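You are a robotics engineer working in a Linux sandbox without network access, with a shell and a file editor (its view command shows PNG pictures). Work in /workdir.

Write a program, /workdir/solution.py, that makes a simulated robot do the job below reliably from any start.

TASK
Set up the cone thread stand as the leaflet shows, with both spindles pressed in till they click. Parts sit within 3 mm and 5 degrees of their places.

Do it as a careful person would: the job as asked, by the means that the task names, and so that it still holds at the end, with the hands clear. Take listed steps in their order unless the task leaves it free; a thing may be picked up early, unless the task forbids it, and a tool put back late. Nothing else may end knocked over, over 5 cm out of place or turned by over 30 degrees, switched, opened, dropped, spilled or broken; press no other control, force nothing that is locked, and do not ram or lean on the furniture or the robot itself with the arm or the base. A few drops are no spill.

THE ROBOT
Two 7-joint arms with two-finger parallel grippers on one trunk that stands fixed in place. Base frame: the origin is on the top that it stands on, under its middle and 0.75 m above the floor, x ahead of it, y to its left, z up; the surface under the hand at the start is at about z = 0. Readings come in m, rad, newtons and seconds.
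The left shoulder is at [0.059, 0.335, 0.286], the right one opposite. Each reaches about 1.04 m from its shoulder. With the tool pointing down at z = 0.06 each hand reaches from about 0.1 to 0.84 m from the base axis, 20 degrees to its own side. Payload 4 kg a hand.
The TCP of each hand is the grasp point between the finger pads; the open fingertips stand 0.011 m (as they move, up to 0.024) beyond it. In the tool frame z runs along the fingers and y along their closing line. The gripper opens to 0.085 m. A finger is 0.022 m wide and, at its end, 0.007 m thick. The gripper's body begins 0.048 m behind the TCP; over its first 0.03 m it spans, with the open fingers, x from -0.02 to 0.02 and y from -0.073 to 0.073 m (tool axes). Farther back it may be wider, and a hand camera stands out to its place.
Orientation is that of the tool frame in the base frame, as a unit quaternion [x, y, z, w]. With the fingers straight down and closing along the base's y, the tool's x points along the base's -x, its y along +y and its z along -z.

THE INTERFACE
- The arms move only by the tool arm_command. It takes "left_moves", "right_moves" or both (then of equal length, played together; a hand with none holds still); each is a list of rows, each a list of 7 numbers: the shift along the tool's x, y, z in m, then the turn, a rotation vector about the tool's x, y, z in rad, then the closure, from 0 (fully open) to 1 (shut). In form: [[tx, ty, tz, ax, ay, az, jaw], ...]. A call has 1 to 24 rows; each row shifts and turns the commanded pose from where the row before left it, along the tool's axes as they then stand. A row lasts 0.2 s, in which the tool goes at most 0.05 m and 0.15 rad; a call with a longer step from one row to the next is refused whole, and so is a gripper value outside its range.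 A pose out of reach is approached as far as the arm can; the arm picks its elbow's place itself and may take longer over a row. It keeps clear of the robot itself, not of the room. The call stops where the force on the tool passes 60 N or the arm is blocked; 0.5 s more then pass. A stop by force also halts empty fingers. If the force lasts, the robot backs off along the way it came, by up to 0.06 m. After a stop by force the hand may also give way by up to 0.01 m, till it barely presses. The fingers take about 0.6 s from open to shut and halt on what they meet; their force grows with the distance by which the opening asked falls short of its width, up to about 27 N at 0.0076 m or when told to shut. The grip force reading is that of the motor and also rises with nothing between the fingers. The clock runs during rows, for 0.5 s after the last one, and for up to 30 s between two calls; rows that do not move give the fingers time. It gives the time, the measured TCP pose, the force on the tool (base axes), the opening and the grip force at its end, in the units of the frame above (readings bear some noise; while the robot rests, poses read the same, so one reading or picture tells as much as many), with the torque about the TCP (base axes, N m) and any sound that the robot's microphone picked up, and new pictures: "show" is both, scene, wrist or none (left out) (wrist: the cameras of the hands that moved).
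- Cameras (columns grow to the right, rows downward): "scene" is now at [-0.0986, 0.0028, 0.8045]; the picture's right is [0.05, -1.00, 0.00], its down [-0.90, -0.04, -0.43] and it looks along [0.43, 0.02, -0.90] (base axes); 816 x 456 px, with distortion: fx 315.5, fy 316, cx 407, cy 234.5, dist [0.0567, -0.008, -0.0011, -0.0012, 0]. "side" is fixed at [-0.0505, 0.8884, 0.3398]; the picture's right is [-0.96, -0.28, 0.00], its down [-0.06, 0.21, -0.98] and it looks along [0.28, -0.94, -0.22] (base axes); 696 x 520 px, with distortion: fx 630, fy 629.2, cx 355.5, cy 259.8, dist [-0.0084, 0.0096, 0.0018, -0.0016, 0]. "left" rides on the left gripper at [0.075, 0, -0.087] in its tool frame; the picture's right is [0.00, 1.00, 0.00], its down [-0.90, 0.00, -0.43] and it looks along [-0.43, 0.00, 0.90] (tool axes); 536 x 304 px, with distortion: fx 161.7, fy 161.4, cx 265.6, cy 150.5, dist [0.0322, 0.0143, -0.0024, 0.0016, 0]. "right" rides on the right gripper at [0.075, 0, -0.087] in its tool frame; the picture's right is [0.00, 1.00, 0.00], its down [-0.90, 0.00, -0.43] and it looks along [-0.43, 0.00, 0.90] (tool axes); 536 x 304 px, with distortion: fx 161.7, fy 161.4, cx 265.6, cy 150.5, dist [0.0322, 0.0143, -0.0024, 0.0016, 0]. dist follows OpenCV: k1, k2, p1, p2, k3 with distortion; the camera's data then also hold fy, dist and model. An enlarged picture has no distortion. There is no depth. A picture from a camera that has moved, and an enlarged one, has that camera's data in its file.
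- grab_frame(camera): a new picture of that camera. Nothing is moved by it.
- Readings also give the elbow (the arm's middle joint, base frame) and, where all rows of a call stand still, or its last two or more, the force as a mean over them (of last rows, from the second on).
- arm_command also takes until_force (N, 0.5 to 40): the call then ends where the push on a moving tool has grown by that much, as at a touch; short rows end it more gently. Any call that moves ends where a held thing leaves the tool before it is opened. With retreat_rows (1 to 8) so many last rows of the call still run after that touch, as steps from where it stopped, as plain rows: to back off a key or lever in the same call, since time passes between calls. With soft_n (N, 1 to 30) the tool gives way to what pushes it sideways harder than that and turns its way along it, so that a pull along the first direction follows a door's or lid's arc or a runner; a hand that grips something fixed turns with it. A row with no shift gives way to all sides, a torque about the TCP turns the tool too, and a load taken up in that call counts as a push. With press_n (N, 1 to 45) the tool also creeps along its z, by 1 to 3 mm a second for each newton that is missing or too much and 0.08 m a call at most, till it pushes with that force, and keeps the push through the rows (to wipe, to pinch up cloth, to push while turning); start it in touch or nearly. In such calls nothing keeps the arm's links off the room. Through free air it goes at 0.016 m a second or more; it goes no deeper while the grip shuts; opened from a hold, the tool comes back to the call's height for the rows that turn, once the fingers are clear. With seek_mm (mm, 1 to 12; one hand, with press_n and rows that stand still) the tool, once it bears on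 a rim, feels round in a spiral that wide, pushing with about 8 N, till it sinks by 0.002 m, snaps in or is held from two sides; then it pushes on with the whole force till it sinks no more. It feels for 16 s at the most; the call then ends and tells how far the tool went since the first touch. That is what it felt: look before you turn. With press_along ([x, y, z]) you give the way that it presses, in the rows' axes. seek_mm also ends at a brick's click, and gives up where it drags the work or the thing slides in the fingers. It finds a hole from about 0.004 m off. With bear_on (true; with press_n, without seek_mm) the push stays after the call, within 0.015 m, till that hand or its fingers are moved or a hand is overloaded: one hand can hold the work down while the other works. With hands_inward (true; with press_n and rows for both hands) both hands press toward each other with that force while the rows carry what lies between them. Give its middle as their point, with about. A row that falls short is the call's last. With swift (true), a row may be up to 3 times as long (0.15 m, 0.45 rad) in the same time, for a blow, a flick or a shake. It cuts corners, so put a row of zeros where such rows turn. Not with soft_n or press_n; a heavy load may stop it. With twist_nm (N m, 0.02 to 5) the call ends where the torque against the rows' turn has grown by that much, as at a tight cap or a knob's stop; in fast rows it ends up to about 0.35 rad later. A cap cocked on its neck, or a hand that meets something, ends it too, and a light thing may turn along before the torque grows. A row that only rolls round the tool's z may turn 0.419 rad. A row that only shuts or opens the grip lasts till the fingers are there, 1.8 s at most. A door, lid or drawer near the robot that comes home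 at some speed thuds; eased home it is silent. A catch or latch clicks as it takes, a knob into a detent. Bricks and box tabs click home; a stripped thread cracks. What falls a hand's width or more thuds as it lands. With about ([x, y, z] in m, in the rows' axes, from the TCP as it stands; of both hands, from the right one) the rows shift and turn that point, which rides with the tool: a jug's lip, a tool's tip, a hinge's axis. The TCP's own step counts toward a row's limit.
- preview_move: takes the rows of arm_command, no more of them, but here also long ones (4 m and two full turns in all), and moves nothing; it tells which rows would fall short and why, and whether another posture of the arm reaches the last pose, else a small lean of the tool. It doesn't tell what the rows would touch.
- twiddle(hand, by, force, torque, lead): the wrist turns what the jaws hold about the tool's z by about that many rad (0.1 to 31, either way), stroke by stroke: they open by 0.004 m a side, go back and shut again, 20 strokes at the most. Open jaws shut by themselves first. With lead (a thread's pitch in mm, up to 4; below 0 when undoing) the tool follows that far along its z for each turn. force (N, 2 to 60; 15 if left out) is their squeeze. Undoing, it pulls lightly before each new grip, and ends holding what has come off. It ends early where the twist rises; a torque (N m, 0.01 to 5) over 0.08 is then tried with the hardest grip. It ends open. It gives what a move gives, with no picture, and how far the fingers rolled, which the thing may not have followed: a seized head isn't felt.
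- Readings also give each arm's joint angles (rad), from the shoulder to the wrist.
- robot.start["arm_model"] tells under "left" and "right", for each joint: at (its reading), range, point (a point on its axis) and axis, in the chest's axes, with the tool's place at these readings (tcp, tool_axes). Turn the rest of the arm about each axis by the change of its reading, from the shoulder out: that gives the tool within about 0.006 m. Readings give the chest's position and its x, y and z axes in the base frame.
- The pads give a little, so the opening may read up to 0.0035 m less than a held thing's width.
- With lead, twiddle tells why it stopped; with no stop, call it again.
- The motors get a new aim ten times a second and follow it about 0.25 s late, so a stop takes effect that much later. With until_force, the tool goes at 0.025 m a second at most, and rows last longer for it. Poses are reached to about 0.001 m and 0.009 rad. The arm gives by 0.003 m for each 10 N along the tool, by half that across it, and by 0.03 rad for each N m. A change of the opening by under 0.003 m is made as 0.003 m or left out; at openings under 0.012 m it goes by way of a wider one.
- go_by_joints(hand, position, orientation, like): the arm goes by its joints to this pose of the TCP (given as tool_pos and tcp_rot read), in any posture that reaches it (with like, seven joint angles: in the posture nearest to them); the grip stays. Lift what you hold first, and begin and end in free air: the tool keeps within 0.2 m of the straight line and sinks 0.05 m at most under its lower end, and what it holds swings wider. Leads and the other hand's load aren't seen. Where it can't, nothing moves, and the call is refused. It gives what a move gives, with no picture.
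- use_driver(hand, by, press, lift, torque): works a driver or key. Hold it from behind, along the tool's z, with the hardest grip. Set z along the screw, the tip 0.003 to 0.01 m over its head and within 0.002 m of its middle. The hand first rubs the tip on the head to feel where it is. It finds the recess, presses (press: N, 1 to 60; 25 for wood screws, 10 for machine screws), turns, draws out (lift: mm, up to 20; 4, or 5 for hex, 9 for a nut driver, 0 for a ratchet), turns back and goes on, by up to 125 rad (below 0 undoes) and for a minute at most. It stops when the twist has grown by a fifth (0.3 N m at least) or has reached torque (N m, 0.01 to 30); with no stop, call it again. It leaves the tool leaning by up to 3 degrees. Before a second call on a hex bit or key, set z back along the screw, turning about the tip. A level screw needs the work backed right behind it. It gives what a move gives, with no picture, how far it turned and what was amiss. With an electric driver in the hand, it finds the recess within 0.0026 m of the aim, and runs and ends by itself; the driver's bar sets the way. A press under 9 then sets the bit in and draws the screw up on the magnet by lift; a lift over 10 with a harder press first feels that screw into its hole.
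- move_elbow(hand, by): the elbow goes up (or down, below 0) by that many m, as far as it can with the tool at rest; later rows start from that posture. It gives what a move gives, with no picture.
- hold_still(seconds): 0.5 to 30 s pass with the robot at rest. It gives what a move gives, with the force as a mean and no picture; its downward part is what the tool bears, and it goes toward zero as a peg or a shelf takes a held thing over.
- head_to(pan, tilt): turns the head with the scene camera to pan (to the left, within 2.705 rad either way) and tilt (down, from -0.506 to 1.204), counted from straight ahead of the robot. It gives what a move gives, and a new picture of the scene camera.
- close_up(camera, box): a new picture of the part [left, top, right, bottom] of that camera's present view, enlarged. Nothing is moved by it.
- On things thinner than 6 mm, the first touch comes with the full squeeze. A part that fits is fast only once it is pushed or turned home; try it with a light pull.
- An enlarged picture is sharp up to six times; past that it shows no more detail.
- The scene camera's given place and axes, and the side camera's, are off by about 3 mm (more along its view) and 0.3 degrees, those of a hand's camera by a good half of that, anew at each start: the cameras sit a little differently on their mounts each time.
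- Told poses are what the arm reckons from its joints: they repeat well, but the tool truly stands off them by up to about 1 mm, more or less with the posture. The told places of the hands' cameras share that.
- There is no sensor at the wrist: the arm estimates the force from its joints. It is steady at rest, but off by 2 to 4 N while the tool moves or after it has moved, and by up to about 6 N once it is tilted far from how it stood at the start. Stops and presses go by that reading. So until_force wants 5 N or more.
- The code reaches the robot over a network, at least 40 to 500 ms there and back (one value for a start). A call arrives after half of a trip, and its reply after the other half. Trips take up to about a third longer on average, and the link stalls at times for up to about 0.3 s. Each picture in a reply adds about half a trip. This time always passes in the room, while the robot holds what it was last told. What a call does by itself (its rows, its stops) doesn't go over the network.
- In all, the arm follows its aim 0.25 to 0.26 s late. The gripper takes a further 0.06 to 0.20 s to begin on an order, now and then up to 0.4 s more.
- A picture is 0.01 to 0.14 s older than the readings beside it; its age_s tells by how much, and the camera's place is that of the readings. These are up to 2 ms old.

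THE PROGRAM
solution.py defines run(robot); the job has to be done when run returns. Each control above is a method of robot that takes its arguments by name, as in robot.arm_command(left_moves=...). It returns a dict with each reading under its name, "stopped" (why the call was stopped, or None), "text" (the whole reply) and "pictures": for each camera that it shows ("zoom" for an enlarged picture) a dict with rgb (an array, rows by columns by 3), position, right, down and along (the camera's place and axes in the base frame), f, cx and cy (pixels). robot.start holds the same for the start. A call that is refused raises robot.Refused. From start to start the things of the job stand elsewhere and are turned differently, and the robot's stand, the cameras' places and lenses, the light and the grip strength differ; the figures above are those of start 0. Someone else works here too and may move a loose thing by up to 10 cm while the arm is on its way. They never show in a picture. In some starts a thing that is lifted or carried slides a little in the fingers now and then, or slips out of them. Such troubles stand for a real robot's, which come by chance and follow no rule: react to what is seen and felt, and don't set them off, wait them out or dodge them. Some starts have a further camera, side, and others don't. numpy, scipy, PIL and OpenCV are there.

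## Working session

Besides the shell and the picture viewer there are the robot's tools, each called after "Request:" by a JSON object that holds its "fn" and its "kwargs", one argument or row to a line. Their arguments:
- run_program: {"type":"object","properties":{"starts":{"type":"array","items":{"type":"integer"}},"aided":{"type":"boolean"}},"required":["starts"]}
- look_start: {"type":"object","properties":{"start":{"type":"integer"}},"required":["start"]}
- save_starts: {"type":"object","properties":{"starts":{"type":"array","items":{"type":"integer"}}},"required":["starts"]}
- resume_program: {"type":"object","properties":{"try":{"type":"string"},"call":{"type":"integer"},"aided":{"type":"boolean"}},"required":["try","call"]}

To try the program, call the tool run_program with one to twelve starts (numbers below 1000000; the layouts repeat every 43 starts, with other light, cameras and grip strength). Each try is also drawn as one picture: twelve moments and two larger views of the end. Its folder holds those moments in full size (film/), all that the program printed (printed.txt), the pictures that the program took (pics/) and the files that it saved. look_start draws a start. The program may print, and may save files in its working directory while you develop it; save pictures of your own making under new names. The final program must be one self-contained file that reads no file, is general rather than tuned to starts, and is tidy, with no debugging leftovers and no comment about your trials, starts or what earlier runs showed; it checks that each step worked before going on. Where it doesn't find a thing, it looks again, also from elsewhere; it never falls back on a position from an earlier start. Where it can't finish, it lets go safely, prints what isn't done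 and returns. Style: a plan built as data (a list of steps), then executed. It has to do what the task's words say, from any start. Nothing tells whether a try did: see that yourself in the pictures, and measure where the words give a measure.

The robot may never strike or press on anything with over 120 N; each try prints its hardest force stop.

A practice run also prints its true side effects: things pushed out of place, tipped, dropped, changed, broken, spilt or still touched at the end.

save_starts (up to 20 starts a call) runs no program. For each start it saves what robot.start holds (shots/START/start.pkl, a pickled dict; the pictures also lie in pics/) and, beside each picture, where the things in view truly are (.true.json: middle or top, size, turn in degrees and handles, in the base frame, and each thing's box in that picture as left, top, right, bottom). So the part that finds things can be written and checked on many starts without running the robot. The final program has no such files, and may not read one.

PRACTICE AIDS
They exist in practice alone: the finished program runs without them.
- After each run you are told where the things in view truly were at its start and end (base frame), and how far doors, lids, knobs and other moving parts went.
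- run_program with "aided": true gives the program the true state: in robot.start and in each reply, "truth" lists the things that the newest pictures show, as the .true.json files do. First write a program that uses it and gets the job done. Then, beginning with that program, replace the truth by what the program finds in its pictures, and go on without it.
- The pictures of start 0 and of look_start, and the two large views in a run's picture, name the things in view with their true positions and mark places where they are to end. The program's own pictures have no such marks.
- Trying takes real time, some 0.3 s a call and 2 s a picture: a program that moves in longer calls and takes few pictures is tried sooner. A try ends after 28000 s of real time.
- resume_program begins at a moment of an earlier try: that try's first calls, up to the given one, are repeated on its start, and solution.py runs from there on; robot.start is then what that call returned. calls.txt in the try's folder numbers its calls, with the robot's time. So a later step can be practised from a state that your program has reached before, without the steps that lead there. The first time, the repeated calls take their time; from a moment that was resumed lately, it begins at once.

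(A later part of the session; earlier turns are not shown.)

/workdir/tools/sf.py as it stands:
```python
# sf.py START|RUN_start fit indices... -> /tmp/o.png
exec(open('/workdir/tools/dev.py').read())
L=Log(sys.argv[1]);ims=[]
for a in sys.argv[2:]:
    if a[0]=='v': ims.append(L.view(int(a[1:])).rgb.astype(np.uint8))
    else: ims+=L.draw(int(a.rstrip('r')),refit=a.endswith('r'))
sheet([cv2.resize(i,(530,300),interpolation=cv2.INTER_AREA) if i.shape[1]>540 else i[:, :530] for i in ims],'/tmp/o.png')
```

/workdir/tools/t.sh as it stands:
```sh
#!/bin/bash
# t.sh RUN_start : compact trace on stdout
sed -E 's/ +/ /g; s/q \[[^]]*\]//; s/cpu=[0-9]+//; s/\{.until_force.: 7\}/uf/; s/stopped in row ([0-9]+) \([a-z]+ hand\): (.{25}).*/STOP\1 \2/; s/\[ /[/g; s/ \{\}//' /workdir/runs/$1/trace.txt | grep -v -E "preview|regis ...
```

Request:
{"fn": "run_program", "kwargs": {
  "starts": [26,2,12,20,29,36],
  "aided": true
}}

```text
start 26: the program ran to its end; ended at 625 s after 449 calls; force stops 0; side effects: none; picture: runs/034_start26/film.png
truly, at the start (base frame, m): thread stand base middle [0.25, -0.025, 0.017], turned 176.0 degrees; cone holder middle [0.254, 0.329, 0.024], turned 20.0 degrees; thread cone middle [0.23, -0.31, 0.051], turned 149.0 degrees; cone holder middle [0.405, 0.188, 0.023], turned 49.0 degrees; thread cone middle [0.284, -0.193, 0.051], turned -115.0 degrees; guide mast middle [0.36, -0.243, 0.121], turned -91.0 degrees; spindle middle [0.36, 0.278, 0.051], turned -96.0 degrees; spindle middle [0.355, 0.229, 0.051], turned -96.0 degrees; thread stand leaflet middle [0.584, 0.004, 0.133], turned -90.0 degrees; thread cone board middle [0.3, -0.242, 0.017], turned -91.0 degrees; spindle board middle [0.3, 0.234, 0.012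], turned -96.0 degrees
truly, at the end (base frame, m): thread stand base middle [0.25, -0.025, 0.017], turned 176.0 degrees; cone holder middle [0.193, -0.021, 0.039], turned -69.0 degrees; thread cone middle [0.309, -0.029, 0.067], turned 21.0 degrees; cone holder middle [0.309, -0.029, 0.039], turned 149.0 degrees; thread cone middle [0.194, -0.021, 0.067], turned -149.0 degrees; guide mast middle [0.25, -0.025, 0.12], turned -4.0 degrees; spindle middle [0.192, -0.021, 0.05], turned 161.0 degrees; spindle middle [0.308, -0.029, 0.05], turned -19.0 degrees; doll quilt middle [0.434, 0.464, 0.021], its own corners [[0.407, 0.5, 0.001], [0.343, 0.368, 0.013], [0.494, 0.375, 0.001], [0.448, 0.553, 0.005]], 28% lying open; thread cone board middle [0.301, -0.242, 0.017], turned -91.0 degrees; spindle board middle [0.3, 0.234, 0.012], turned -96.0 degrees
press the left spindle into the base: INJECTED drop of spindle
done: press the left spindle into the base
done: press the right spindle into the base
slide a holder onto the left spindle: the holder slipped out of the fingers
done: slide a holder onto the left spindle
done: slide a holder onto the right spindle
set the red cone on the left holder: the red cone is not where it was
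set the red cone on the left holder: INJECTED drop of red cone
set the red cone on the left holder: the hand met something on its way to the red cone
set the red cone on the left holder: the red cone had to be moved first
done: set the red cone on the left holder
done: set the blue cone on the right holder
done: stand the mast in its socket, eyes over the cones

start 2: the program ran to its end; ended at 552 s after 404 calls; force stops 0; side effects: none; picture: runs/034_start2/film.png
truly, at the start (base frame, m): thread stand base middle [0.246, 0.015, 0.017], turned -72.0 degrees; cone holder middle [0.373, 0.146, 0.019], turned -145.0 degrees; thread cone middle [0.193, -0.362, 0.043], turned -68.0 degrees; cone holder middle [0.302, 0.302, 0.027], turned -7.0 degrees; thread cone middle [0.318, -0.164, 0.051], turned 105.0 degrees; guide mast middle [0.377, -0.227, 0.121], turned -84.0 degrees; spindle middle [0.362, 0.322, 0.051], turned -81.0 degrees; spindle middle [0.37, 0.273, 0.051], turned -81.0 degrees; thread stand leaflet middle [0.569, 0.097, 0.133], turned -92.0 degrees; spindle board middle [0.315, 0.264, 0.012], turned -81.0 degrees; thread cone board middle [0.317, -0.233, 0.017], turned -84.0 degrees; doll quilt middle [0.434, 0.464, 0.021], its own corners [[0.407, 0.5, 0.001], [0.343, 0.368, 0.013], [0.494, 0.376, 0.001], [0.448, 0.553, 0.005]], 28% lying open
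truly, at the end (base frame, m): 
press the left spindle into the base: INJECTED drop of spindle
done: press the left spindle into the base
done: press the right spindle into the base
slide a holder onto the left spindle: the holder is not where it was
done: slide a holder onto the left spindle
done: slide a holder onto the right spindle
set the red cone on the left holder: INJECTED drop of red cone
done: set the red cone on the left holder
done: set the blue cone on the right holder
done: stand the mast in its socket, eyes over the cones

start 12: the program ran to its end; ended at 527 s after 451 calls; force stops 0; side effects: none; picture: runs/034_start12/film.png
truly, at the start (base frame, m): thread stand base middle [0.305, -0.191, 0.017], turned 21.0 degrees; cone holder middle [0.269, 0.169, 0.027], turned 124.0 degrees; thread cone middle [0.238, -0.564, 0.023], turned -21.0 degrees; cone holder middle [0.275, -0.006, 0.023], turned 30.0 degrees; thread cone middle [0.306, -0.327, 0.051], turned 117.0 degrees; guide mast middle [0.363, -0.393, 0.121], turned -89.0 degrees; spindle middle [0.36, 0.135, 0.051], turned -94.0 degrees; spindle middle [0.356, 0.085, 0.051], turned -94.0 degrees; thread cone board middle [0.303, -0.395, 0.017], turned -89.0 degrees; thread stand leaflet middle [0.537, -0.221, 0.133], turned -89.0 degrees; spindle board middle [0.302, 0.088, 0.012], turned -94.0 degrees
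truly, at the end (base frame, m): thread stand base middle [0.305, -0.191, 0.017], turned 21.0 degrees; cone holder middle [0.269, 0.169, 0.027], turned 124.0 degrees; thread cone middle [0.238, -0.564, 0.023], turned -21.0 degrees; cone holder middle [0.275, -0.006, 0.023], turned 30.0 degrees; thread cone middle [0.306, -0.327, 0.051], turned 117.0 degrees; guide mast middle [0.363, -0.393, 0.121], turned -89.0 degrees; spindle middle [0.251, -0.211, 0.05], turned -39.0 degrees; spindle middle [0.052, -0.014, 0.004], turned 144.0 degrees; doll quilt middle [0.434, 0.314, 0.021], its own corners [[0.407, 0.35, 0.001], [0.343, 0.218, 0.013], [0.494, 0.225, 0.001], [0.448, 0.403, 0.005]], 28% lying open; thread cone board middle [0.303, -0.395, 0.017], turned -89.0 degrees; thread stand leaflet middle [0.537, -0.221, 0.133], turned -89.0 degrees
press the left spindle into the base: INJECTED drop of spindle
done: press the left spindle into the base
press the right spindle into the base: no way to move the spindle
press the right spindle into the base: no way to move the spindle
press the right spindle into the base: the spindle is not where it was
press the right spindle into the base: the spindle had to be moved first
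press the right spindle into the base: no way to move the spindle
press the right spindle into the base: the fingers closed to 0 mm on the spindle
press the right spindle into the base: the fingers closed to 0 mm on the spindle
press the right spindle into the base: the fingers closed to 0 mm on the spindle
press the right spindle into the base: the fingers closed to 0 mm on the spindle
press the right spindle into the base: the fingers closed to 0 mm on the spindle
press the right spindle into the base: no way to move the spindle
press the right spindle into the base: no way to move the spindle
not done: press the right spindle into the base
not done: slide a holder onto the left spindle
not done: slide a holder onto the right spindle
not done: set the red cone on the left holder
not done: set the blue cone on the right holder
not done: stand the mast in its socket, eyes over the cones

start 20: the program ran to its end; ended at 485 s after 427 calls; force stops 0; side effects: none; picture: runs/034_start20/film.png
truly, at the start (base frame, m): thread stand base middle [0.263, 0.158, 0.017], turned 155.0 degrees; cone holder middle [0.25, 0.383, 0.027], turned -159.0 degrees; thread cone middle [0.092, -0.213, 0.043], turned 144.0 degrees; cone holder middle [0.149, 0.331, 0.019], turned -164.0 degrees; thread cone middle [0.216, -0.001, 0.051], turned -176.0 degrees; guide mast middle [0.304, -0.076, 0.121], turned -90.0 degrees; spindle middle [0.294, 0.445, 0.051], turned -71.0 degrees; spindle middle [0.31, 0.398, 0.051], turned -71.0 degrees; doll quilt middle [0.384, 0.614, 0.021], its own corners [[0.357, 0.65, 0.001], [0.293, 0.518, 0.013], [0.444, 0.526, 0.001], [0.398, 0.703, 0.005]], 28% lying open; thread stand leaflet middle [0.518, 0.079, 0.133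], turned -85.0 degrees; spindle board middle [0.258, 0.38, 0.012], turned -71.0 degrees; thread cone board middle [0.244, -0.076, 0.017], turned -90.0 degrees
truly, at the end (base frame, m): thread stand base middle [0.263, 0.158, 0.017], turned 155.0 degrees; cone holder middle [0.315, 0.133, 0.039], turned -140.0 degrees; thread cone middle [0.315, 0.133, 0.067], turned 55.0 degrees; cone holder middle [0.211, 0.183, 0.039], turned -160.0 degrees; thread cone middle [0.212, 0.184, 0.067], turned 143.0 degrees; guide mast middle [0.263, 0.158, 0.12], turned -25.0 degrees; spindle middle [0.315, 0.133, 0.05], turned -133.0 degrees; spindle middle [0.211, 0.183, 0.05], turned 120.0 degrees; doll quilt middle [0.384, 0.614, 0.02], its own corners [[0.357, 0.65, 0.001], [0.293, 0.518, 0.013], [0.444, 0.525, 0.001], [0.403, 0.709, 0.001]], 29% lying open; spindle board middle [0.258, 0.38, 0.012], turned -71.0 degrees
press the left spindle into the base: the spindle slipped out of the fingers
press the left spindle into the base: INJECTED drop of spindle
done: press the left spindle into the base
done: press the right spindle into the base
done: slide a holder onto the left spindle
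done: slide a holder onto the right spindle
set the red cone on the left holder: INJECTED drop of red cone
set the red cone on the left holder: the red cone had to be moved first
done: set the red cone on the left holder
done: set the blue cone on the right holder
done: stand the mast in its socket, eyes over the cones

start 29: the program ran to its end; ended at 700 s after 514 calls; force stops 0; side effects: none; picture: runs/034_start29/film.png
truly, at the start (base frame, m): thread stand base middle [0.245, 0.021, 0.017], turned -80.0 degrees; cone holder middle [0.27, 0.249, 0.027], turned 138.0 degrees; thread cone middle [0.189, -0.419, 0.023], turned 152.0 degrees; cone holder middle [0.407, 0.213, 0.024], turned -90.0 degrees; thread cone middle [0.256, -0.1, 0.034], turned -167.0 degrees; guide mast middle [0.369, -0.248, 0.121], turned -89.0 degrees; spindle middle [0.359, 0.298, 0.051], turned -92.0 degrees; spindle middle [0.357, 0.248, 0.051], turned -92.0 degrees; thread stand leaflet middle [0.581, 0.026, 0.133], turned -89.0 degrees; thread cone board middle [0.309, -0.249, 0.017], turned -89.0 degrees; spindle board middle [0.302, 0.25, 0.012], turned -92.0 degrees
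truly, at the end (base frame, m): thread stand base middle [0.245, 0.021, 0.017], turned -80.0 degrees; cone holder middle [0.235, 0.078, 0.039], turned 149.0 degrees; thread cone middle [0.234, 0.078, 0.067], turned 32.0 degrees; cone holder middle [0.254, -0.036, 0.039], turned 91.0 degrees; thread cone middle [0.254, -0.036, 0.067], turned -20.0 degrees; guide mast middle [0.244, 0.021, 0.12], turned -80.0 degrees; spindle middle [0.254, -0.036, 0.05], turned 116.0 degrees; spindle middle [0.235, 0.079, 0.05], turned -126.0 degrees; doll quilt middle [0.434, 0.464, 0.021], its own corners [[0.407, 0.5, 0.001], [0.343, 0.368, 0.013], [0.494, 0.375, 0.001], [0.448, 0.553, 0.005]], 28% lying open; spindle board middle [0.302, 0.25, 0.012], turned -92.0 degrees; thread cone board middle [0.309, -0.249, 0.017], turned -89.0 degrees
press the left spindle into the base: INJECTED drop of spindle
done: press the left spindle into the base
done: press the right spindle into the base
slide a holder onto the left spindle: the holder is not where it was
done: slide a holder onto the left spindle
slide a holder onto the right spindle: the blue cone had to be moved first
slide a holder onto the right spindle: the holder is not where it was
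slide a holder onto the right spindle: the holder slipped out of the fingers
slide a holder onto the right spindle: the holder had to be moved first
done: slide a holder onto the right spindle
set the red cone on the left holder: INJECTED drop of red cone
done: set the red cone on the left holder
done: set the blue cone on the right holder
done: stand the mast in its socket, eyes over the cones

start 36: the program ran to its end; ended at 325 s after 332 calls; force stops 0; side effects: none; picture: runs/034_start36/film.png
truly, at the start (base frame, m): thread stand base middle [0.232, 0.11, 0.017], turned 178.0 degrees; cone holder middle [0.347, 0.268, 0.027], turned 1.0 degrees; thread cone middle [0.097, -0.239, 0.043], turned 18.0 degrees; cone holder middle [0.225, 0.306, 0.024], turned 21.0 degrees; thread cone middle [0.224, 0.015, 0.023], turned 168.0 degrees; guide mast middle [0.368, -0.147, 0.121], turned -90.0 degrees; spindle middle [0.388, 0.389, 0.051], turned -91.0 degrees; spindle middle [0.387, 0.339, 0.051], turned -91.0 degrees; thread cone board middle [0.308, -0.146, 0.017], turned -90.0 degrees; spindle board middle [0.332, 0.34, 0.012], turned -91.0 degrees; thread stand leaflet middle [0.567, 0.162, 0.133], turned -88.0 degrees; doll quilt middle [0.434, 0.564, 0.021], its own corners [[0.407, 0.6, 0.001], [0.343, 0.468, 0.013], [0.494, 0.475, 0.001], [0.448, 0.653, 0.005]], 28% lying open
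truly, at the end (base frame, m): thread stand base middle [0.232, 0.11, 0.017], turned 178.0 degrees; cone holder middle [0.345, 0.268, 0.027], turned 1.0 degrees; thread cone middle [0.097, -0.239, 0.043], turned 18.0 degrees; cone holder middle [0.222, 0.307, 0.024], turned 20.0 degrees; thread cone middle [0.224, 0.015, 0.023], turned 168.0 degrees; guide mast middle [0.368, -0.147, 0.121], turned -90.0 degrees; spindle middle [0.29, 0.109, 0.05], turned -169.0 degrees; spindle middle [0.259, 0.252, 0.004], turned 89.0 degrees; spindle board middle [0.33, 0.34, 0.012], turned -91.0 degrees; doll quilt middle [0.434, 0.564, 0.021], its own corners [[0.407, 0.6, 0.001], [0.343, 0.468, 0.013], [0.494, 0.475, 0.001], [0.448, 0.653, 0.005]], 28% lying open; thread cone board middle [0.308, -0.146, 0.017], turned -90.0 degrees; thread stand leaflet middle [0.567, 0.162, 0.133], turned -88.0 degrees
press the left spindle into the base: INJECTED drop of spindle
done: press the left spindle into the base
press the right spindle into the base: the spindle slipped out of the fingers
press the right spindle into the base: the fingers closed to 0 mm on the spindle
press the right spindle into the base: the fingers closed to 0 mm on the spindle
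press the right spindle into the base: the fingers closed to 0 mm on the spindle
press the right spindle into the base: the fingers closed to 0 mm on the spindle
press the right spindle into the base: the fingers closed to 0 mm on the spindle
press the right spindle into the base: the fingers closed to 0 mm on the spindle
press the right spindle into the base: the fingers closed to 0 mm on the spindle
press the right spindle into the base: the fingers closed to 0 mm on the spindle
press the right spindle into the base: the fingers closed to 0 mm on the spindle
press the right spindle into the base: the fingers closed to 0 mm on the spindle
press the right spindle into the base: the hand met something on its way to the spindle
not done: press the right spindle into the base
not done: slide a holder onto the left spindle
not done: slide a holder onto the right spindle
not done: set the red cone on the left holder
not done: set the blue cone on the right holder
not done: stand the mast in its socket, eyes over the cones
```

```bash
cd /workdir && tools/t.sh 034_start36 | awk '/done: press the left/{f=1} f' | cut -c1-200 | head -90
```

```text
done: press the left spindle into the base
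#107 t=132  left 1 [0.3007, 0.0882, 0.1728] F [-0.6, -0.9, -0.8] w 0.0377  
#109 t=135  left 10 [0.4203, 0.3087, 0.1642] F [-1.0, -2.0, -0.8] w 0.0377  
 fit170 follow SPINDLE ['l60', 's61'] q0.73/0.73 [0.79 0.67] [1. 1.] at [386.1 340.5 7.3] moved [0.4 1.3 -0.9] lean 0.3
#112 t=136  left 1 [0.419, 0.3063, 0.1636] F [0.3, -1.8, -0.1] w 0.0377  
#113 t=139  left 9 uf [0.4049, 0.3208, 0.129] F [0.3, -0.8, 0.2] w 0.0377  
 fit171 follow SPINDLE ['l62'] q0.80/0.80 [0.8] [1.] at [386.1 340.8 7.5] moved [-0. 0.3 0.2] lean 0.6
#115 t=140  left 1 [0.4052, 0.3206, 0.1293] F [0.3, -0.8, 0.2] w 0.0377  
#116 t=142  left 9 uf [0.3903, 0.3355, 0.0929] F [1.6, -1.3, -0.9] w 0.0377  
 fit172 follow SPINDLE ['l63'] q0.81/0.81 [0.81] [1.] at [385.5 341.2 7.4] moved [-0.6 0.4 -0.1] lean 0.6
 grasp left spindle tilt 29 cost 1.3
#118 t=143  left 1 [0.3903, 0.3354, 0.093] F [1.7, -1.3, -0.7] w 0.0078  
#119 t=144  left 3 [0.3908, 0.3355, 0.1252] F [-0.4, -1.1, -1.3] w 0.0078  
#121 t=147  left 16 [0.2752, 0.1565, 0.1892] F [-1.3, -0.2, -0.7] w 0.0  STOP10 the held thing left the t
#122 t=148  left 1 [0.2751, 0.1566, 0.1891] F [-0.5, -0.6, -0.4] w 0.0281  
press the right spindle into the base: the spindle slipped out of the fingers
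#124 t=152  left 13 [0.3501, 0.4216, 0.3704] F [-0.4, -0.6, -1.8] w 0.0281  
#125 t=153  left 1 [0.3503, 0.4213, 0.3702] F [-0.4, -0.7, -1.8] w 0.0851  
 fit173 spot SPINDLE ['l66', 's67'] q0.34/0.34 [0.47 0.2 ] [1. 1.] at [385.2 337.5 4.5] moved [-1.5 -2.7 -3.2] lean 3.5
 fit174 spot SPINDLE ['l68', 's69'] q0.31/0.31 [0.4 0.22] [1. 1.] at [385.8 389.3 7.1] moved [-1.6 -0.8 -0.7] lean 0.9
 fit175 spot SPINDLE ['s70', 'l71'] q0.20/0.20 [0.28 0.12] [1. 1.] at [175. 114.4 7.9] moved [1.1 1.2 1.8] lean 1.5
 fit198 spot SPINDLE ['s72', 'l73'] q0.84/0.84 [0.92 0.75] [1. 1.] at [215.1 258.1 2.2] moved [1.4 2.8 -4.3] lean 88.9
#136 grab_frame ['taken']
 spot spindle True [0.258 0.257 0.003] 89 [([0.29, 0.109, 0.05], 0), ([0.259, 0.257, 0.004], 90)]
 fit201 follow BASE ['s74', 'l75'] q0.92/0.92 [0.91 0.93] [0.93 0.94] at [231.3 111.3 -1.5] moved [-0.5 -0.1 -0.2] lean 0.2
#139 t=158  left 1 [0.3503, 0.4213, 0.3702] F [-0.3, -0.7, -1.8] w 0.0241  
#141 t=161  left 13 [0.339, 0.2567, 0.0949] F [-1.1, -2.1, -1.6] w 0.0241  
 fit202 follow SPINDLE ['l76', 's77'] q0.85/0.85 [0.79 0.89] [0.78 1. ] at [216.5 258.1 3.9] moved [1.4 0.1 1.7] lean 88.5
#144 t=162  left 1 [0.339, 0.2555, 0.0955] F [-1.1, -2.9, -2.4] w 0.0241  
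#145 t=164  left 8 uf [0.3159, 0.2571, 0.067] F [0.2, -2.6, -2.0] w 0.0241  
 fit203 follow SPINDLE ['l78'] q0.78/0.78 [0.78] [0.68] at [217.3 258.2 4.4] moved [0.8 0. 0.5] lean 88.5
#147 t=165  left 1 [0.3171, 0.2558, 0.0665] F [-0.3, -2.3, -1.9] w 0.0241  
#148 t=167  left 8 uf [0.2913, 0.2567, 0.0354] F [-1.7, -2.0, -1.2] w 0.0241  
 fit204 follow SPINDLE ['l79'] q0.87/0.87 [0.87] [0.48] at [217.6 257.8 5.4] moved [0.3 -0.4 0.9] lean 90.3
#150 t=168  left 1 uf [0.2929, 0.255, 0.0355] F [-1.4, -0.8, -1.5] w 0.0241  
#151 t=170  left 14 uf [0.2928, 0.2549, 0.0334] F [-2.0, -0.7, -0.5] w 0.0241  STOP6 the force on the tool cha
#152 t=171  left 1 uf [0.293, 0.2553, 0.0343] F [-2.1, -0.7, -1.6] w 0.0241  
#153 t=172  left 1 uf [0.2926, 0.2542, 0.0345] F [-2.0, -0.6, -1.0] w 0.0241  
#154 t=172  left 1 uf [0.2929, 0.2549, 0.0342] F [-1.8, -0.5, -0.9] w 0.0241  
 grasp left spindle tilt 50 pinch cost 8.7
#155 t=174  left 1 [0.2929, 0.2549, 0.0342] F [-1.8, -0.6, -0.9] w 0.0  
#156 t=175  left 1 [0.2929, 0.2549, 0.0342] F [-1.9, -0.5, -0.9] w 0.0241  
#157 t=176  left 4 [0.3426, 0.2543, 0.0974] F [-1.5, -1.3, -1.7] w 0.0241  
press the right spindle into the base: the fingers closed to 0 mm on the spindle
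 fit205 follow BASE ['l80', 's81'] q0.88/0.87 [0.89 0.88] [0.93 0.93] at [231.4 111. -1.3] moved [0.1 -0.4 0.2] lean 0.2
#161 t=178  left 1 [0.3445, 0.2526, 0.0958] F [-1.3, -1.0, -1.3] w 0.0241  
 fit206 follow SPINDLE ['l82', 's83'] q0.89/0.89 [0.87 0.91] [1. 1.] at [216.7 253.6 3.9] moved [-0.9 -4.2 -1.5] lean 89.6
#164 t=179  left 1 [0.3435, 0.2519, 0.097] F [-1.6, -1.1, -2.0] w 0.0241  
#165 t=182  left 9 uf [0.3167, 0.2525, 0.0645] F [-1.7, -1.3, -1.8] w 0.0241  
 fit207 follow SPINDLE ['l84'] q0.80/0.80 [0.8] [0.98] at [215.9 253.2 3.6] moved [-0.7 -0.4 -0.3] lean 89.8
#167 t=183  left 1 [0.3165, 0.2514, 0.0649] F [-1.8, -1.1, -2.1] w 0.0241  
#168 t=185  left 9 uf [0.2911, 0.2516, 0.0336] F [0.3, -1.1, 0.6] w 0.0241  
 fit208 follow SPINDLE ['l85'] q0.73/0.73 [0.73] [1.] at [215.9 253.1 3.7] moved [-0. -0.2 0. ] lean 89.8
#170 t=187  left 14 uf [0.2912, 0.2515, 0.0336] F [-0.5, -1.4, -0.3] w 0.0241  STOP5 the force on the tool cha
#171 t=187  left 1 uf [0.2911, 0.2515, 0.0345] F [-1.1, -1.5, -0.9] w 0.0241  
 grasp left spindle tilt 50 pinch cost 8.8
#172 t=188  left 1 [0.2911, 0.2514, 0.0345] F [-0.7, -1.6, -2.0] w 0.0  
#173 t=190  left 1 [0.2911, 0.2514, 0.0344] F [-0.7, -1.6, -2.0] w 0.0241  
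#174 t=191  left 5 [0.3416, 0.2514, 0.0961] F [-1.7, -0.1, -2.0] w 0.0241  
press the right spindle into the base: the fingers closed to 0 mm on the spindle
 fit209 follow BASE ['l86', 's87'] q0.88/0.86 [0.88 0.87] [0.94 0.93] at [231.3 111. -1.2] moved [-0.1 0. 0.1] lean 0.2
#178 t=193  left 1 [0.3429, 0.2501, 0.0942] F [-1.4, -0.5, -2.6] w 0.0241  
 fit210 follow SPINDLE ['l88', 's89'] q0.85/0.85 [0.82 0.88] [1. 1.] at [216.2 253.3 3.8] moved [0.2 0.3 0.1] lean 89.7
#181 t=194  left 1 [0.3417, 0.2511, 0.0956] F [-1.1, -0.7, -2.4] w 0.0241  
#182 t=196  left 8 uf [0.3167, 0.2518, 0.0641] F [-1.0, -1.0, -1.0] w 0.0241  
 fit211 follow SPINDLE ['l90'] q0.75/0.75 [0.75] [1.] at [215.5 253.3 3.6] moved [-0.7 -0.1 -0.2] lean 89.9
#184 t=197  left 1 [0.317, 0.2516, 0.0644] F [-1.1, -1.3, -1.0] w 0.0241  
#185 t=200  left 9 uf [0.2908, 0.2522, 0.0335] F [0.2, -1.3, -0.9] w 0.0241  
 fit212 follow SPINDLE ['l91'] q0.71/0.71 [0.71] [1.] at [214.8 253. 3.6] moved [-0.7 -0.3 0.1] lean 90.0
#187 t=201  left 1 uf [0.2895, 0.2515, 0.0333] F [-0.2, -0.8, -1.9] w 0.0241  
#188 t=202  left 14 uf [0.2898, 0.2514, 0.0333] F [0.4, -0.9, -1.0] w 0.0241  STOP4 the force on the tool cha
#189 t=203  left 1 uf [0.2897, 0.2515, 0.0343] F [-0.3, -0.8, -2.9] w 0.0241  
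 grasp left spindle tilt 50 pinch cost 8.9
#190 t=204  left 1 [0.2897, 0.2515, 0.0343] F [-0.3, -0.8, -2.9] w 0.0  
#191 t=205  left 1 [0.2897, 0.2515, 0.0343] F [-0.3, -0.8, -2.9] w 0.0241  
#192 t=206  left 5 [0.3416, 0.2508, 0.0954] F [-1.3, -0.4, -2.5] w 0.0241  
press the right spindle into the base: the fingers closed to 0 mm on the spindle
 fit213 follow BASE ['l92', 's93'] q0.87/0.85 [0.88 0.85] [0.94 0.93] at [231.6 111. -1.1] moved [0.2 0. 0.1] lean 0.2
#196 t=208  left 1 [0.3414, 0.2506, 0.0941] F [-1.4, -0.6, -2.5] w 0.0241  
 fit214 follow SPINDLE ['l94', 's95'] q0.86/0.86 [0.84 0.88] [1. 1.] at [215.6 253.3 3.5] moved [0.8 0.3 -0.1] lean 89.8
#199 t=209  left 1 [0.3416, 0.2519, 0.0941] F [-1.1, 0.1, -2.1] w 0.0241  
#200 t=212  left 8 uf [0.3149, 0.2517, 0.0651] F [-1.0, -1.5, -2.2] w 0.0241  
 fit215 follow SPINDLE ['l96'] q0.82/0.82 [0.82] [1.] at [214.9 253.3 3.7] moved [-0.7 -0. 0.2] lean 89.9
#202 t=212  left 1 [0.3158, 0.2512, 0.0643] F [-1.1, -1.9, -2.4] w 0.0241  
#203 t=215  left 9 uf [0.2902, 0.2513, 0.0334] F [-0.1, -1.2, -1.8] w 0.0241  
 fit216 follow SPINDLE ['l97'] q0.87/0.87 [0.87] [1.] at [215.5 253.1 3.9] moved [0.6 -0.2 0.2] lean 89.9
#205 t=216  left 14 uf [0.2904, 0.2513, 0.0334] F [-0.2, -1.1, -1.5] w 0.0241  STOP4 the force on the tool cha
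#206 t=217  left 1 uf [0.2901, 0.2513, 0.0344] F [-1.3, -1.1, -2.7] w 0.0241  
 grasp left spindle tilt 50 pinch cost 8.8
#207 t=218  left 1 [0.2901, 0.2513, 0.0344] F [-1.2, -1.2, -2.6] w 0.0  
```

```bash
cd /workdir && OMP_NUM_THREADS=1 python3 tools/sf.py 034_start36 202 204 206 208
```

```text
(no output)
```

View /tmp/o.png

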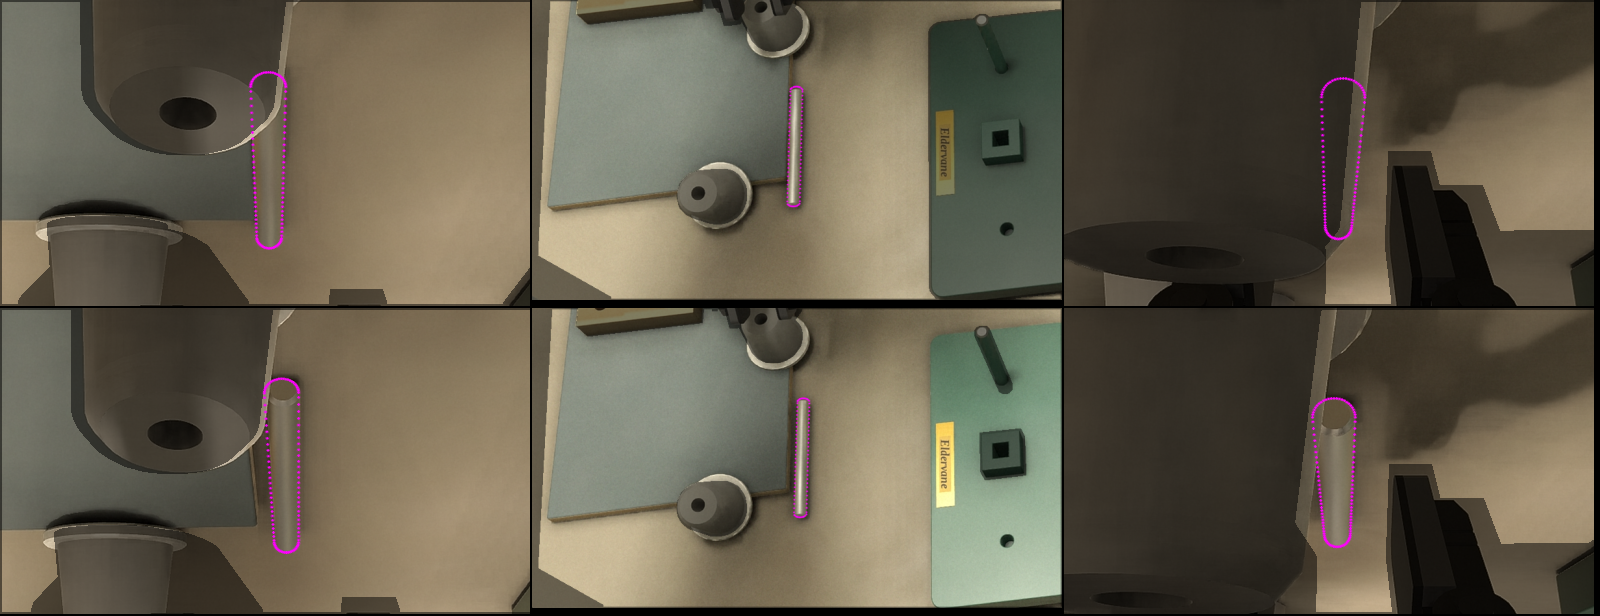

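```bash
cd /workdir && tools/t.sh 034_start12 | awk '/INJECTED/{f=1} f' | grep -v -E "^#" | cut -c1-170 | head -100
```

```text
press the left spindle into the base: INJECTED drop of spindle
 fit173 spot SPINDLE ['s55', 'l56'] q0.19/0.19 [0.15 0.23] [1. 0.86] at [347.8 84.5 13.1] moved [-7.4 -1. 5.3] lean 1.1
 fit174 spot SPINDLE ['s57', 'r58'] q0.19/0.19 [0.22 0.17] [1. 1.] at [251.2 -212.2 9.3] moved [2.3 -1.7 2.3] lean 0.5
 spot spindle False [0.293 -0.167 0.161] 5 [([0.36, 0.135, 0.051], 0), ([0.052, -0.014, 0.004], 90)]
 fit197 spot SPINDLE ['s61', 'r62'] q0.18/0.18 [0.12 0.23] [1. 0.97] at [353.7 85.3 3.1] moved [-1.5 -0.2 -4.7] lean 5.4
 fit198 spot SPINDLE ['r63', 's64'] q0.22/0.22 [0.23 0.21] [1. 1.] at [248.3 -211.7 13.9] moved [-0.6 -1.2 7. ] lean 0.9
 spot spindle False [0.293 -0.167 0.161] 5 [([0.36, 0.135, 0.051], 0), ([0.052, -0.014, 0.004], 90)]
 fit223 spot SPINDLE ['s69', 'l70'] q0.22/0.22 [0.17 0.27] [1. 0.86] at [348. 85. 13.8] moved [-7.2 -0.5 6. ] lean 0.8
 fit224 spot SPINDLE ['s71', 'r72'] q0.20/0.20 [0.23 0.17] [1. 1.] at [252.2 -213.6 6.3] moved [3.3 -3.2 -0.7] lean 0.4
 fit257 spot SPINDLE ['s73', 'r74'] q0.70/0.70 [0.46 0.94] [1. 0.98] at [311.8 -246.2 17.4] moved [0.6 -5.4 -6.7] lean 90.0
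 fit260 spot SPINDLE ['s75', 'r76'] q0.67/0.67 [0.41 0.93] [1. 1.] at [308.4 -236.7 1.5] moved [-0.1 -6.1 -6.6] lean 85.0
 spot spindle True [0.349 -0.224 0.005] 85 [([0.36, 0.135, 0.051], 0), ([0.052, -0.014, 0.004], 90)]
 fit263 follow BASE ['s77', 'r78'] q0.91/0.91 [0.96 0.86] [1. 0.82] at [303.8 -190.2 -0.8] moved [0.6 -0.1 -0.2] lean 0.0
 fit264 follow SPINDLE ['r79', 's80'] q0.74/0.74 [0.78 0.7 ] [1. 1.] at [359.1 134.9 7.8] moved [-0.8 -0.5 -0.8] lean 0.2
 fit265 follow SPINDLE ['r81'] q0.77/0.77 [0.77] [1.] at [358.2 134.6 7.2] moved [-0.9 -0.3 -0.5] lean 0.2
 fit266 follow SPINDLE ['r82'] q0.75/0.75 [0.75] [1.] at [357.3 134.9 7. ] moved [-0.9 0.3 -0.2] lean 0.1
 grasp right spindle tilt 29 cost 1.4
 fit267 follow BASE ['r83', 's84'] q0.86/0.86 [0.81 0.89] [0.47 0.67] at [304.5 -191.1 -0.6] moved [0.7 -0.8 0.2] lean 0.0
 sounded -0.1
 fit271 gauge SPINDLE ['r85', 's86', 'l87'] q0.69/0.69 [0.74 0.52 0.78] [0.62 0.46 0.62] at [257.5 -217.7 24.4] moved [1.7 1.3 0.1] lean 0.3
 align spindle [-7.4 6.34 -1.95] 0.31 [0.74 0.52 0.78] [0.36 0.62 0.32]
 fit275 gauge SPINDLE ['r88', 's89', 'l90'] q0.70/0.70 [0.67 0.65 0.77] [0.61 0.44 0.62] at [250.3 -210.6 22.3] moved [0.1 0.4 0.2] lean 0.6
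 align spindle [-0.17 -0.72 0.1 ] 0.57 [0.67 0.65 0.77] [0.35 0.66 0.37]
 down False [-1. -0.4 -12.1] 4.0 False
 down True [-0.4 -0.2 -15.4] 0.7 False
 down True [-0.5 -0.4 -16.6] -0.5 True
 fit279 gauge SPINDLE ['r91', 's92', 'l93'] q0.75/0.75 [0.8 0.75 0.69] [1. 1. 1.] at [250. -211.4 6.9] moved [-0.1 -0.1 -0. ] lean 0.1
 seated [-0.12 -0.05 -0.04] 0.1 [0.8 0.75 0.69]
done: press the left spindle into the base
press the right spindle into the base: no way to move the spindle
 fit280 spot SPINDLE ['s96', 'l97'] q0.19/0.19 [0.15 0.22] [1. 1.] at [355.3 84.9 6.7] moved [0.1 -0.6 -1.1] lean 0.1
 fit281 spot SPINDLE ['s98', 'l99'] q0.22/0.22 [0.18 0.26] [1. 1.] at [351.7 140.6 6.5] moved [-6.8 5.2 -1.4] lean 2.8
 fit282 spot SPINDLE ['s100', 'r101'] q0.16/0.16 [0.15 0.18] [1. 1.] at [357.9 -168.9 5.9] moved [-0.9 1.9 -1.1] lean 1.5
 fit305 spot SPINDLE ['s102', 'r103'] q0.71/0.71 [0.51 0.91] [1. 1.] at [325.6 -236.5 9.7] moved [3.9 0.3 6. ] lean 89.9
 spot spindle True [0.365 -0.222 0.01 ] 90 [([0.251, -0.211, 0.05], 0), ([0.052, -0.014, 0.004], 90)]
 fit308 follow BASE ['s104', 'r105'] q0.92/0.92 [0.95 0.87] [0.97 0.78] at [304.3 -190.5 -0.7] moved [-0.2 0.5 -0.1] lean 0.0
press the right spindle into the base: no way to move the spindle
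 fit309 spot SPINDLE ['s108', 'l109'] q0.20/0.20 [0.17 0.24] [1. 1.] at [347.8 85. 12.4] moved [-7.4 -0.5 4.6] lean 1.3
 fit310 spot SPINDLE ['s110', 'l111'] q0.21/0.21 [0.18 0.23] [1. 1.] at [354.6 141.9 9.5] moved [-3.9 6.6 1.7] lean 1.6
 fit311 spot SPINDLE ['s112', 'r113'] q0.17/0.17 [0.15 0.19] [1. 1.] at [359. -171. 5.1] moved [0.3 -0.8 -1.7] lean 0.7
 fit330 spot SPINDLE ['s114', 'r115'] q0.70/0.70 [0.46 0.95] [1. 0.99] at [312.6 -247.1 19.1] moved [-2.7 -5.1 -8.1] lean 90.0
 spot spindle True [0.352 -0.232 0.019] 90 [([0.251, -0.211, 0.05], 0), ([0.052, -0.014, 0.004], 90)]
 fit333 follow BASE ['s116', 'r117'] q0.94/0.94 [0.96 0.9 ] [0.91 0.61] at [304.4 -190.5 -0.7] moved [0. 0. 0.] lean 0.1
 fit334 follow SPINDLE ['l118', 's119'] q0.47/0.47 [0.47 0.46] [1. 1.] at [313.4 -247.9 17.9] moved [0.9 -0.8 -1.2] lean 90.0
 fit335 follow SPINDLE ['l120'] q0.35/0.35 [0.35] [1.] at [312.3 -241.2 16.7] moved [-1.1 6.7 -1.2] lean 89.1
press the right spindle into the base: the spindle is not where it was
 fit336 spot SPINDLE ['s123', 'l124'] q0.16/0.16 [0.12 0.21] [1. 1.] at [348.9 86.1 12.1] moved [-6.3 0.6 4.2] lean 0.7
 fit337 spot SPINDLE ['s125', 'l126'] q0.19/0.19 [0.19 0.18] [1. 1.] at [352.9 140.2 5.8] moved [-5.6 4.8 -2. ] lean 1.5
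 fit338 spot SPINDLE ['s127', 'r128'] q0.18/0.18 [0.17 0.18] [1. 1.] at [357.9 -168.1 6.3] moved [-0.8 2. -0.4] lean 0.6
 fit359 spot SPINDLE ['s129', 'r130'] q0.73/0.73 [0.55 0.91] [1. 1.] at [316.9 -239.7 9.6] moved [-2.1 0.6 2.7] lean 89.9
 spot spindle True [0.357 -0.225 0.01 ] 90 [([0.251, -0.211, 0.05], 0), ([0.052, -0.014, 0.004], 90)]
 fit362 follow BASE ['s131', 'r132'] q0.91/0.91 [0.95 0.86] [0.98 0.78] at [304.4 -190.4 -0.7] moved [0. 0. -0.] lean 0.1
 fit363 follow SPINDLE ['r133', 's134'] q0.52/0.52 [0.51 0.54] [1. 1.] at [314.4 -239.7 8.8] moved [-2.5 -0. -0.8] lean 89.6
press the right spindle into the base: the spindle had to be moved first
 fit364 spot SPINDLE ['s137', 'l138'] q0.18/0.18 [0.16 0.2 ] [1. 1.] at [347.8 83.8 13.7] moved [-7.4 -1.7 5.9] lean 0.6
 fit365 spot SPINDLE ['s139', 'l140'] q0.21/0.21 [0.2 0.21] [1. 1.] at [353.2 140.1 5.2] moved [-5.3 4.7 -2.6] lean 1.9
 fit366 spot SPINDLE ['s141', 'r142'] q0.18/0.18 [0.16 0.19] [1. 1.] at [358.6 -169.2 6.9] moved [-0.1 0.9 0.1] lean 1.1
 fit389 spot SPINDLE ['s143', 'r144'] q0.74/0.74 [0.54 0.93] [1. 1.] at [311.7 -241.4 9.2] moved [-4.7 -0.2 2.1] lean 89.9
 spot spindle True [0.352 -0.227 0.009] 90 [([0.251, -0.211, 0.05], 0), ([0.052, -0.014, 0.004], 90)]
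 fit392 follow BASE ['s145', 'r146'] q0.91/0.91 [0.95 0.85] [0.97 0.8 ] at [304.2 -190.3 -0.8] moved [-0.2 0.1 -0.1] lean 0.1
press the right spindle into the base: no way to move the spindle
 fit393 spot SPINDLE ['s149', 'l150'] q0.19/0.19 [0.15 0.23] [1. 1.] at [348.5 86. 10.8] moved [-6.6 0.5 3. ] lean 0.6
 fit394 spot SPINDLE ['s151', 'l152'] q0.22/0.22 [0.23 0.21] [1. 1.] at [353. 139.3 4.1] moved [-5.5 3.9 -3.8] lean 2.1
 fit395 spot SPINDLE ['s153', 'r154'] q0.18/0.18 [0.17 0.19] [1. 1.] at [358.4 -169.5 4.9] moved [-0.1 0.5 -1.7] lean 0.9
 spot spindle False [0.352 -0.227 0.009] 90 [([0.251, -0.211, 0.05], 0), ([0.052, -0.014, 0.004], 90)]
 fit416 spot SPINDLE ['s157', 'r158'] q0.16/0.16 [0.18 0.15] [1. 1.] at [354.5 85.2 6.7] moved [-0.7 -0.3 -1.1] lean 0.4
 fit417 spot SPINDLE ['s159', 'l160'] q0.22/0.22 [0.19 0.25] [1. 1.] at [351.8 140.3 6.1] moved [-6.7 4.9 -1.7] lean 2.8
 fit418 spot SPINDLE ['r161', 's162'] q0.18/0.18 [0.21 0.16] [1. 1.] at [355.4 -169.1 7. ] moved [-3.2 0.8 0.4] lean 1.4
 spot spindle False [0.352 -0.227 0.009] 90 [([0.251, -0.211, 0.05], 0), ([0.052, -0.014, 0.004], 90)]
 fit441 spot SPINDLE ['s167', 'l168'] q0.18/0.18 [0.16 0.21] [1. 1.] at [347.6 84.2 13.6] moved [-7.6 -1.3 5.8] lean 0.7
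 fit442 spot SPINDLE ['s169', 'l170'] q0.21/0.21 [0.21 0.21] [1. 1.] at [353. 140.1 5.5] moved [-5.5 4.7 -2.3] lean 1.8
 fit443 spot SPINDLE ['s171', 'r172'] q0.14/0.14 [0.13 0.15] [1. 1.] at [358.1 -170.4 3.5] moved [-0.4 -0.4 -3.2] lean 1.5
 fit476 spot SPINDLE ['s173', 'r174'] q0.47/0.47 [0.47 0.47] [1. 1.] at [252. -484.5 14.4] moved [2. 1.4 3.2] lean 90.5
 fit479 spot SPINDLE ['s175', 'r176'] q0.45/0.45 [0.45 0.46] [1. 1.] at [248.3 -483.9 5.5] moved [-0.5 1.9 -1.7] lean 90.5
 spot spindle False [0.352 -0.227 0.009] 90 [([0.251, -0.211, 0.05], 0), ([0.052, -0.014, 0.004], 90)]
 fit482 spot SPINDLE ['s181', 'l182'] q0.19/0.19 [0.14 0.24] [1. 1.] at [345.4 83.6 7.9] moved [-9.8 -1.9 0.1] lean 0.5
 fit483 spot SPINDLE ['s183', 'l184'] q0.33/0.33 [0.2 0.45] [1. 1.] at [349.4 140.5 6. ] moved [-9.1 5.1 -1.8] lean 0.2
 fit484 spot SPINDLE ['s185', 'r186'] q0.21/0.21 [0.13 0.44] [1. 0.36] at [352. -169.7 7.8] moved [-6.5 0.3 1.2] lean 0.7
 fit519 spot SPINDLE ['s187', 'r188'] q0.58/0.58 [0.56 0.6 ] [1. 0.93] at [262.2 -255.3 18.3] moved [-2. -3.4 0.7] lean 90.2
 fit522 spot SPINDLE ['s189', 'r190'] q0.00/0.00 [0. 0.] [0. 0.] at [261.6 -239.5 1.6] moved [0. 0. 0.] lean 87.7
 fit525 spot SPINDLE ['s191', 'l192'] q0.35/0.35 [0.31 0.4 ] [1. 1.] at [345.6 294. 14.6] moved [-2.8 2.6 5.9] lean 92.5
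 fit528 spot SPINDLE ['s193', 'l194'] q0.31/0.31 [0.31 0.31] [1. 1.] at [399. 275.4 3.8] moved [-7.3 5. -2.9] lean 83.3
 spot spindle True [0.302 -0.24 0.018] 90 [([0.251, -0.211, 0.05], 0), ([0.052, -0.014, 0.004], 90)]
 fit531 follow BASE ['s195', 'r196'] q0.90/0.90 [0.95 0.84] [0.86 0.72] at [304.2 -190.1 -1. ] moved [0. 0.2 -0.2] lean 0.1
 fit532 follow SPINDLE ['r197', 's198'] q0.56/0.56 [0.57 0.56] [1. 1.] at [260.8 -257.1 15.1] moved [-1.5 -1.8 -3.1] lean 91.0
 fit533 follow SPINDLE ['r199'] q0.61/0.61 [0.61] [1.] at [259. -257.7 13.2] moved [-1.8 -0.6 -1.9] lean 90.1
 fit534 follow SPINDLE ['r200'] q0.62/0.62 [0.62] [1.] at [259. -257.8 12.8] moved [0.1 -0.1 -0.4] lean 88.8
 grasp right spindle tilt 59 pinch cost 7.8
press the right spindle into the base: the fingers closed to 0 mm on the spindle
 fit535 follow BASE ['r201', 's202'] q0.87/0.87 [0.83 0.92] [0.88 0.87] at [304.2 -191.1 -0.8] moved [-0. -1. 0.2] lean 0.1
 fit536 follow SPINDLE ['l203', 's204'] q0.56/0.56 [0.58 0.54] [1. 1.] at [259.2 -257.1 16.2] moved [0.2 0.7 3.4] lean 90.0
 fit537 follow SPINDLE ['l205'] q0.58/0.58 [0.58] [1.] at [259.4 -257.3 15.4] moved [0.2 -0.2 -0.9] lean 89.4
 fit538 follow SPINDLE ['l206'] q0.68/0.68 [0.68] [1.] at [260.2 -258.3 16.1] moved [0.8 -1. 0.8] lean 89.0
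 grasp left spindle tilt 50 pinch cost 10.8
press the right spindle into the base: the fingers closed to 0 mm on the spindle
 fit539 follow BASE ['l207', 's208'] q0.95/0.95 [0.95 0.95] [0.66 0.86] at [304.2 -191. -0.7] moved [0. 0.1 0.1] lean 0.1
 fit540 follow SPINDLE ['r209', 's210'] q0.57/0.57 [0.6 0.53] [1. 1.] at [258.4 -258.4 11.9] moved [-1.8 -0.1 -4.2] lean 90.5
 fit541 follow SPINDLE ['r211'] q0.64/0.64 [0.64] [1.] at [257.4 -258.3 12. ] moved [-1. 0.1 0.1] lean 90.6
 fit542 follow SPINDLE ['r212'] q0.56/0.56 [0.56] [1.] at [259.7 -258.5 14.9] moved [2.2 -0.3 2.9] lean 90.0
 grasp right spindle tilt 59 pinch cost 7.7
```

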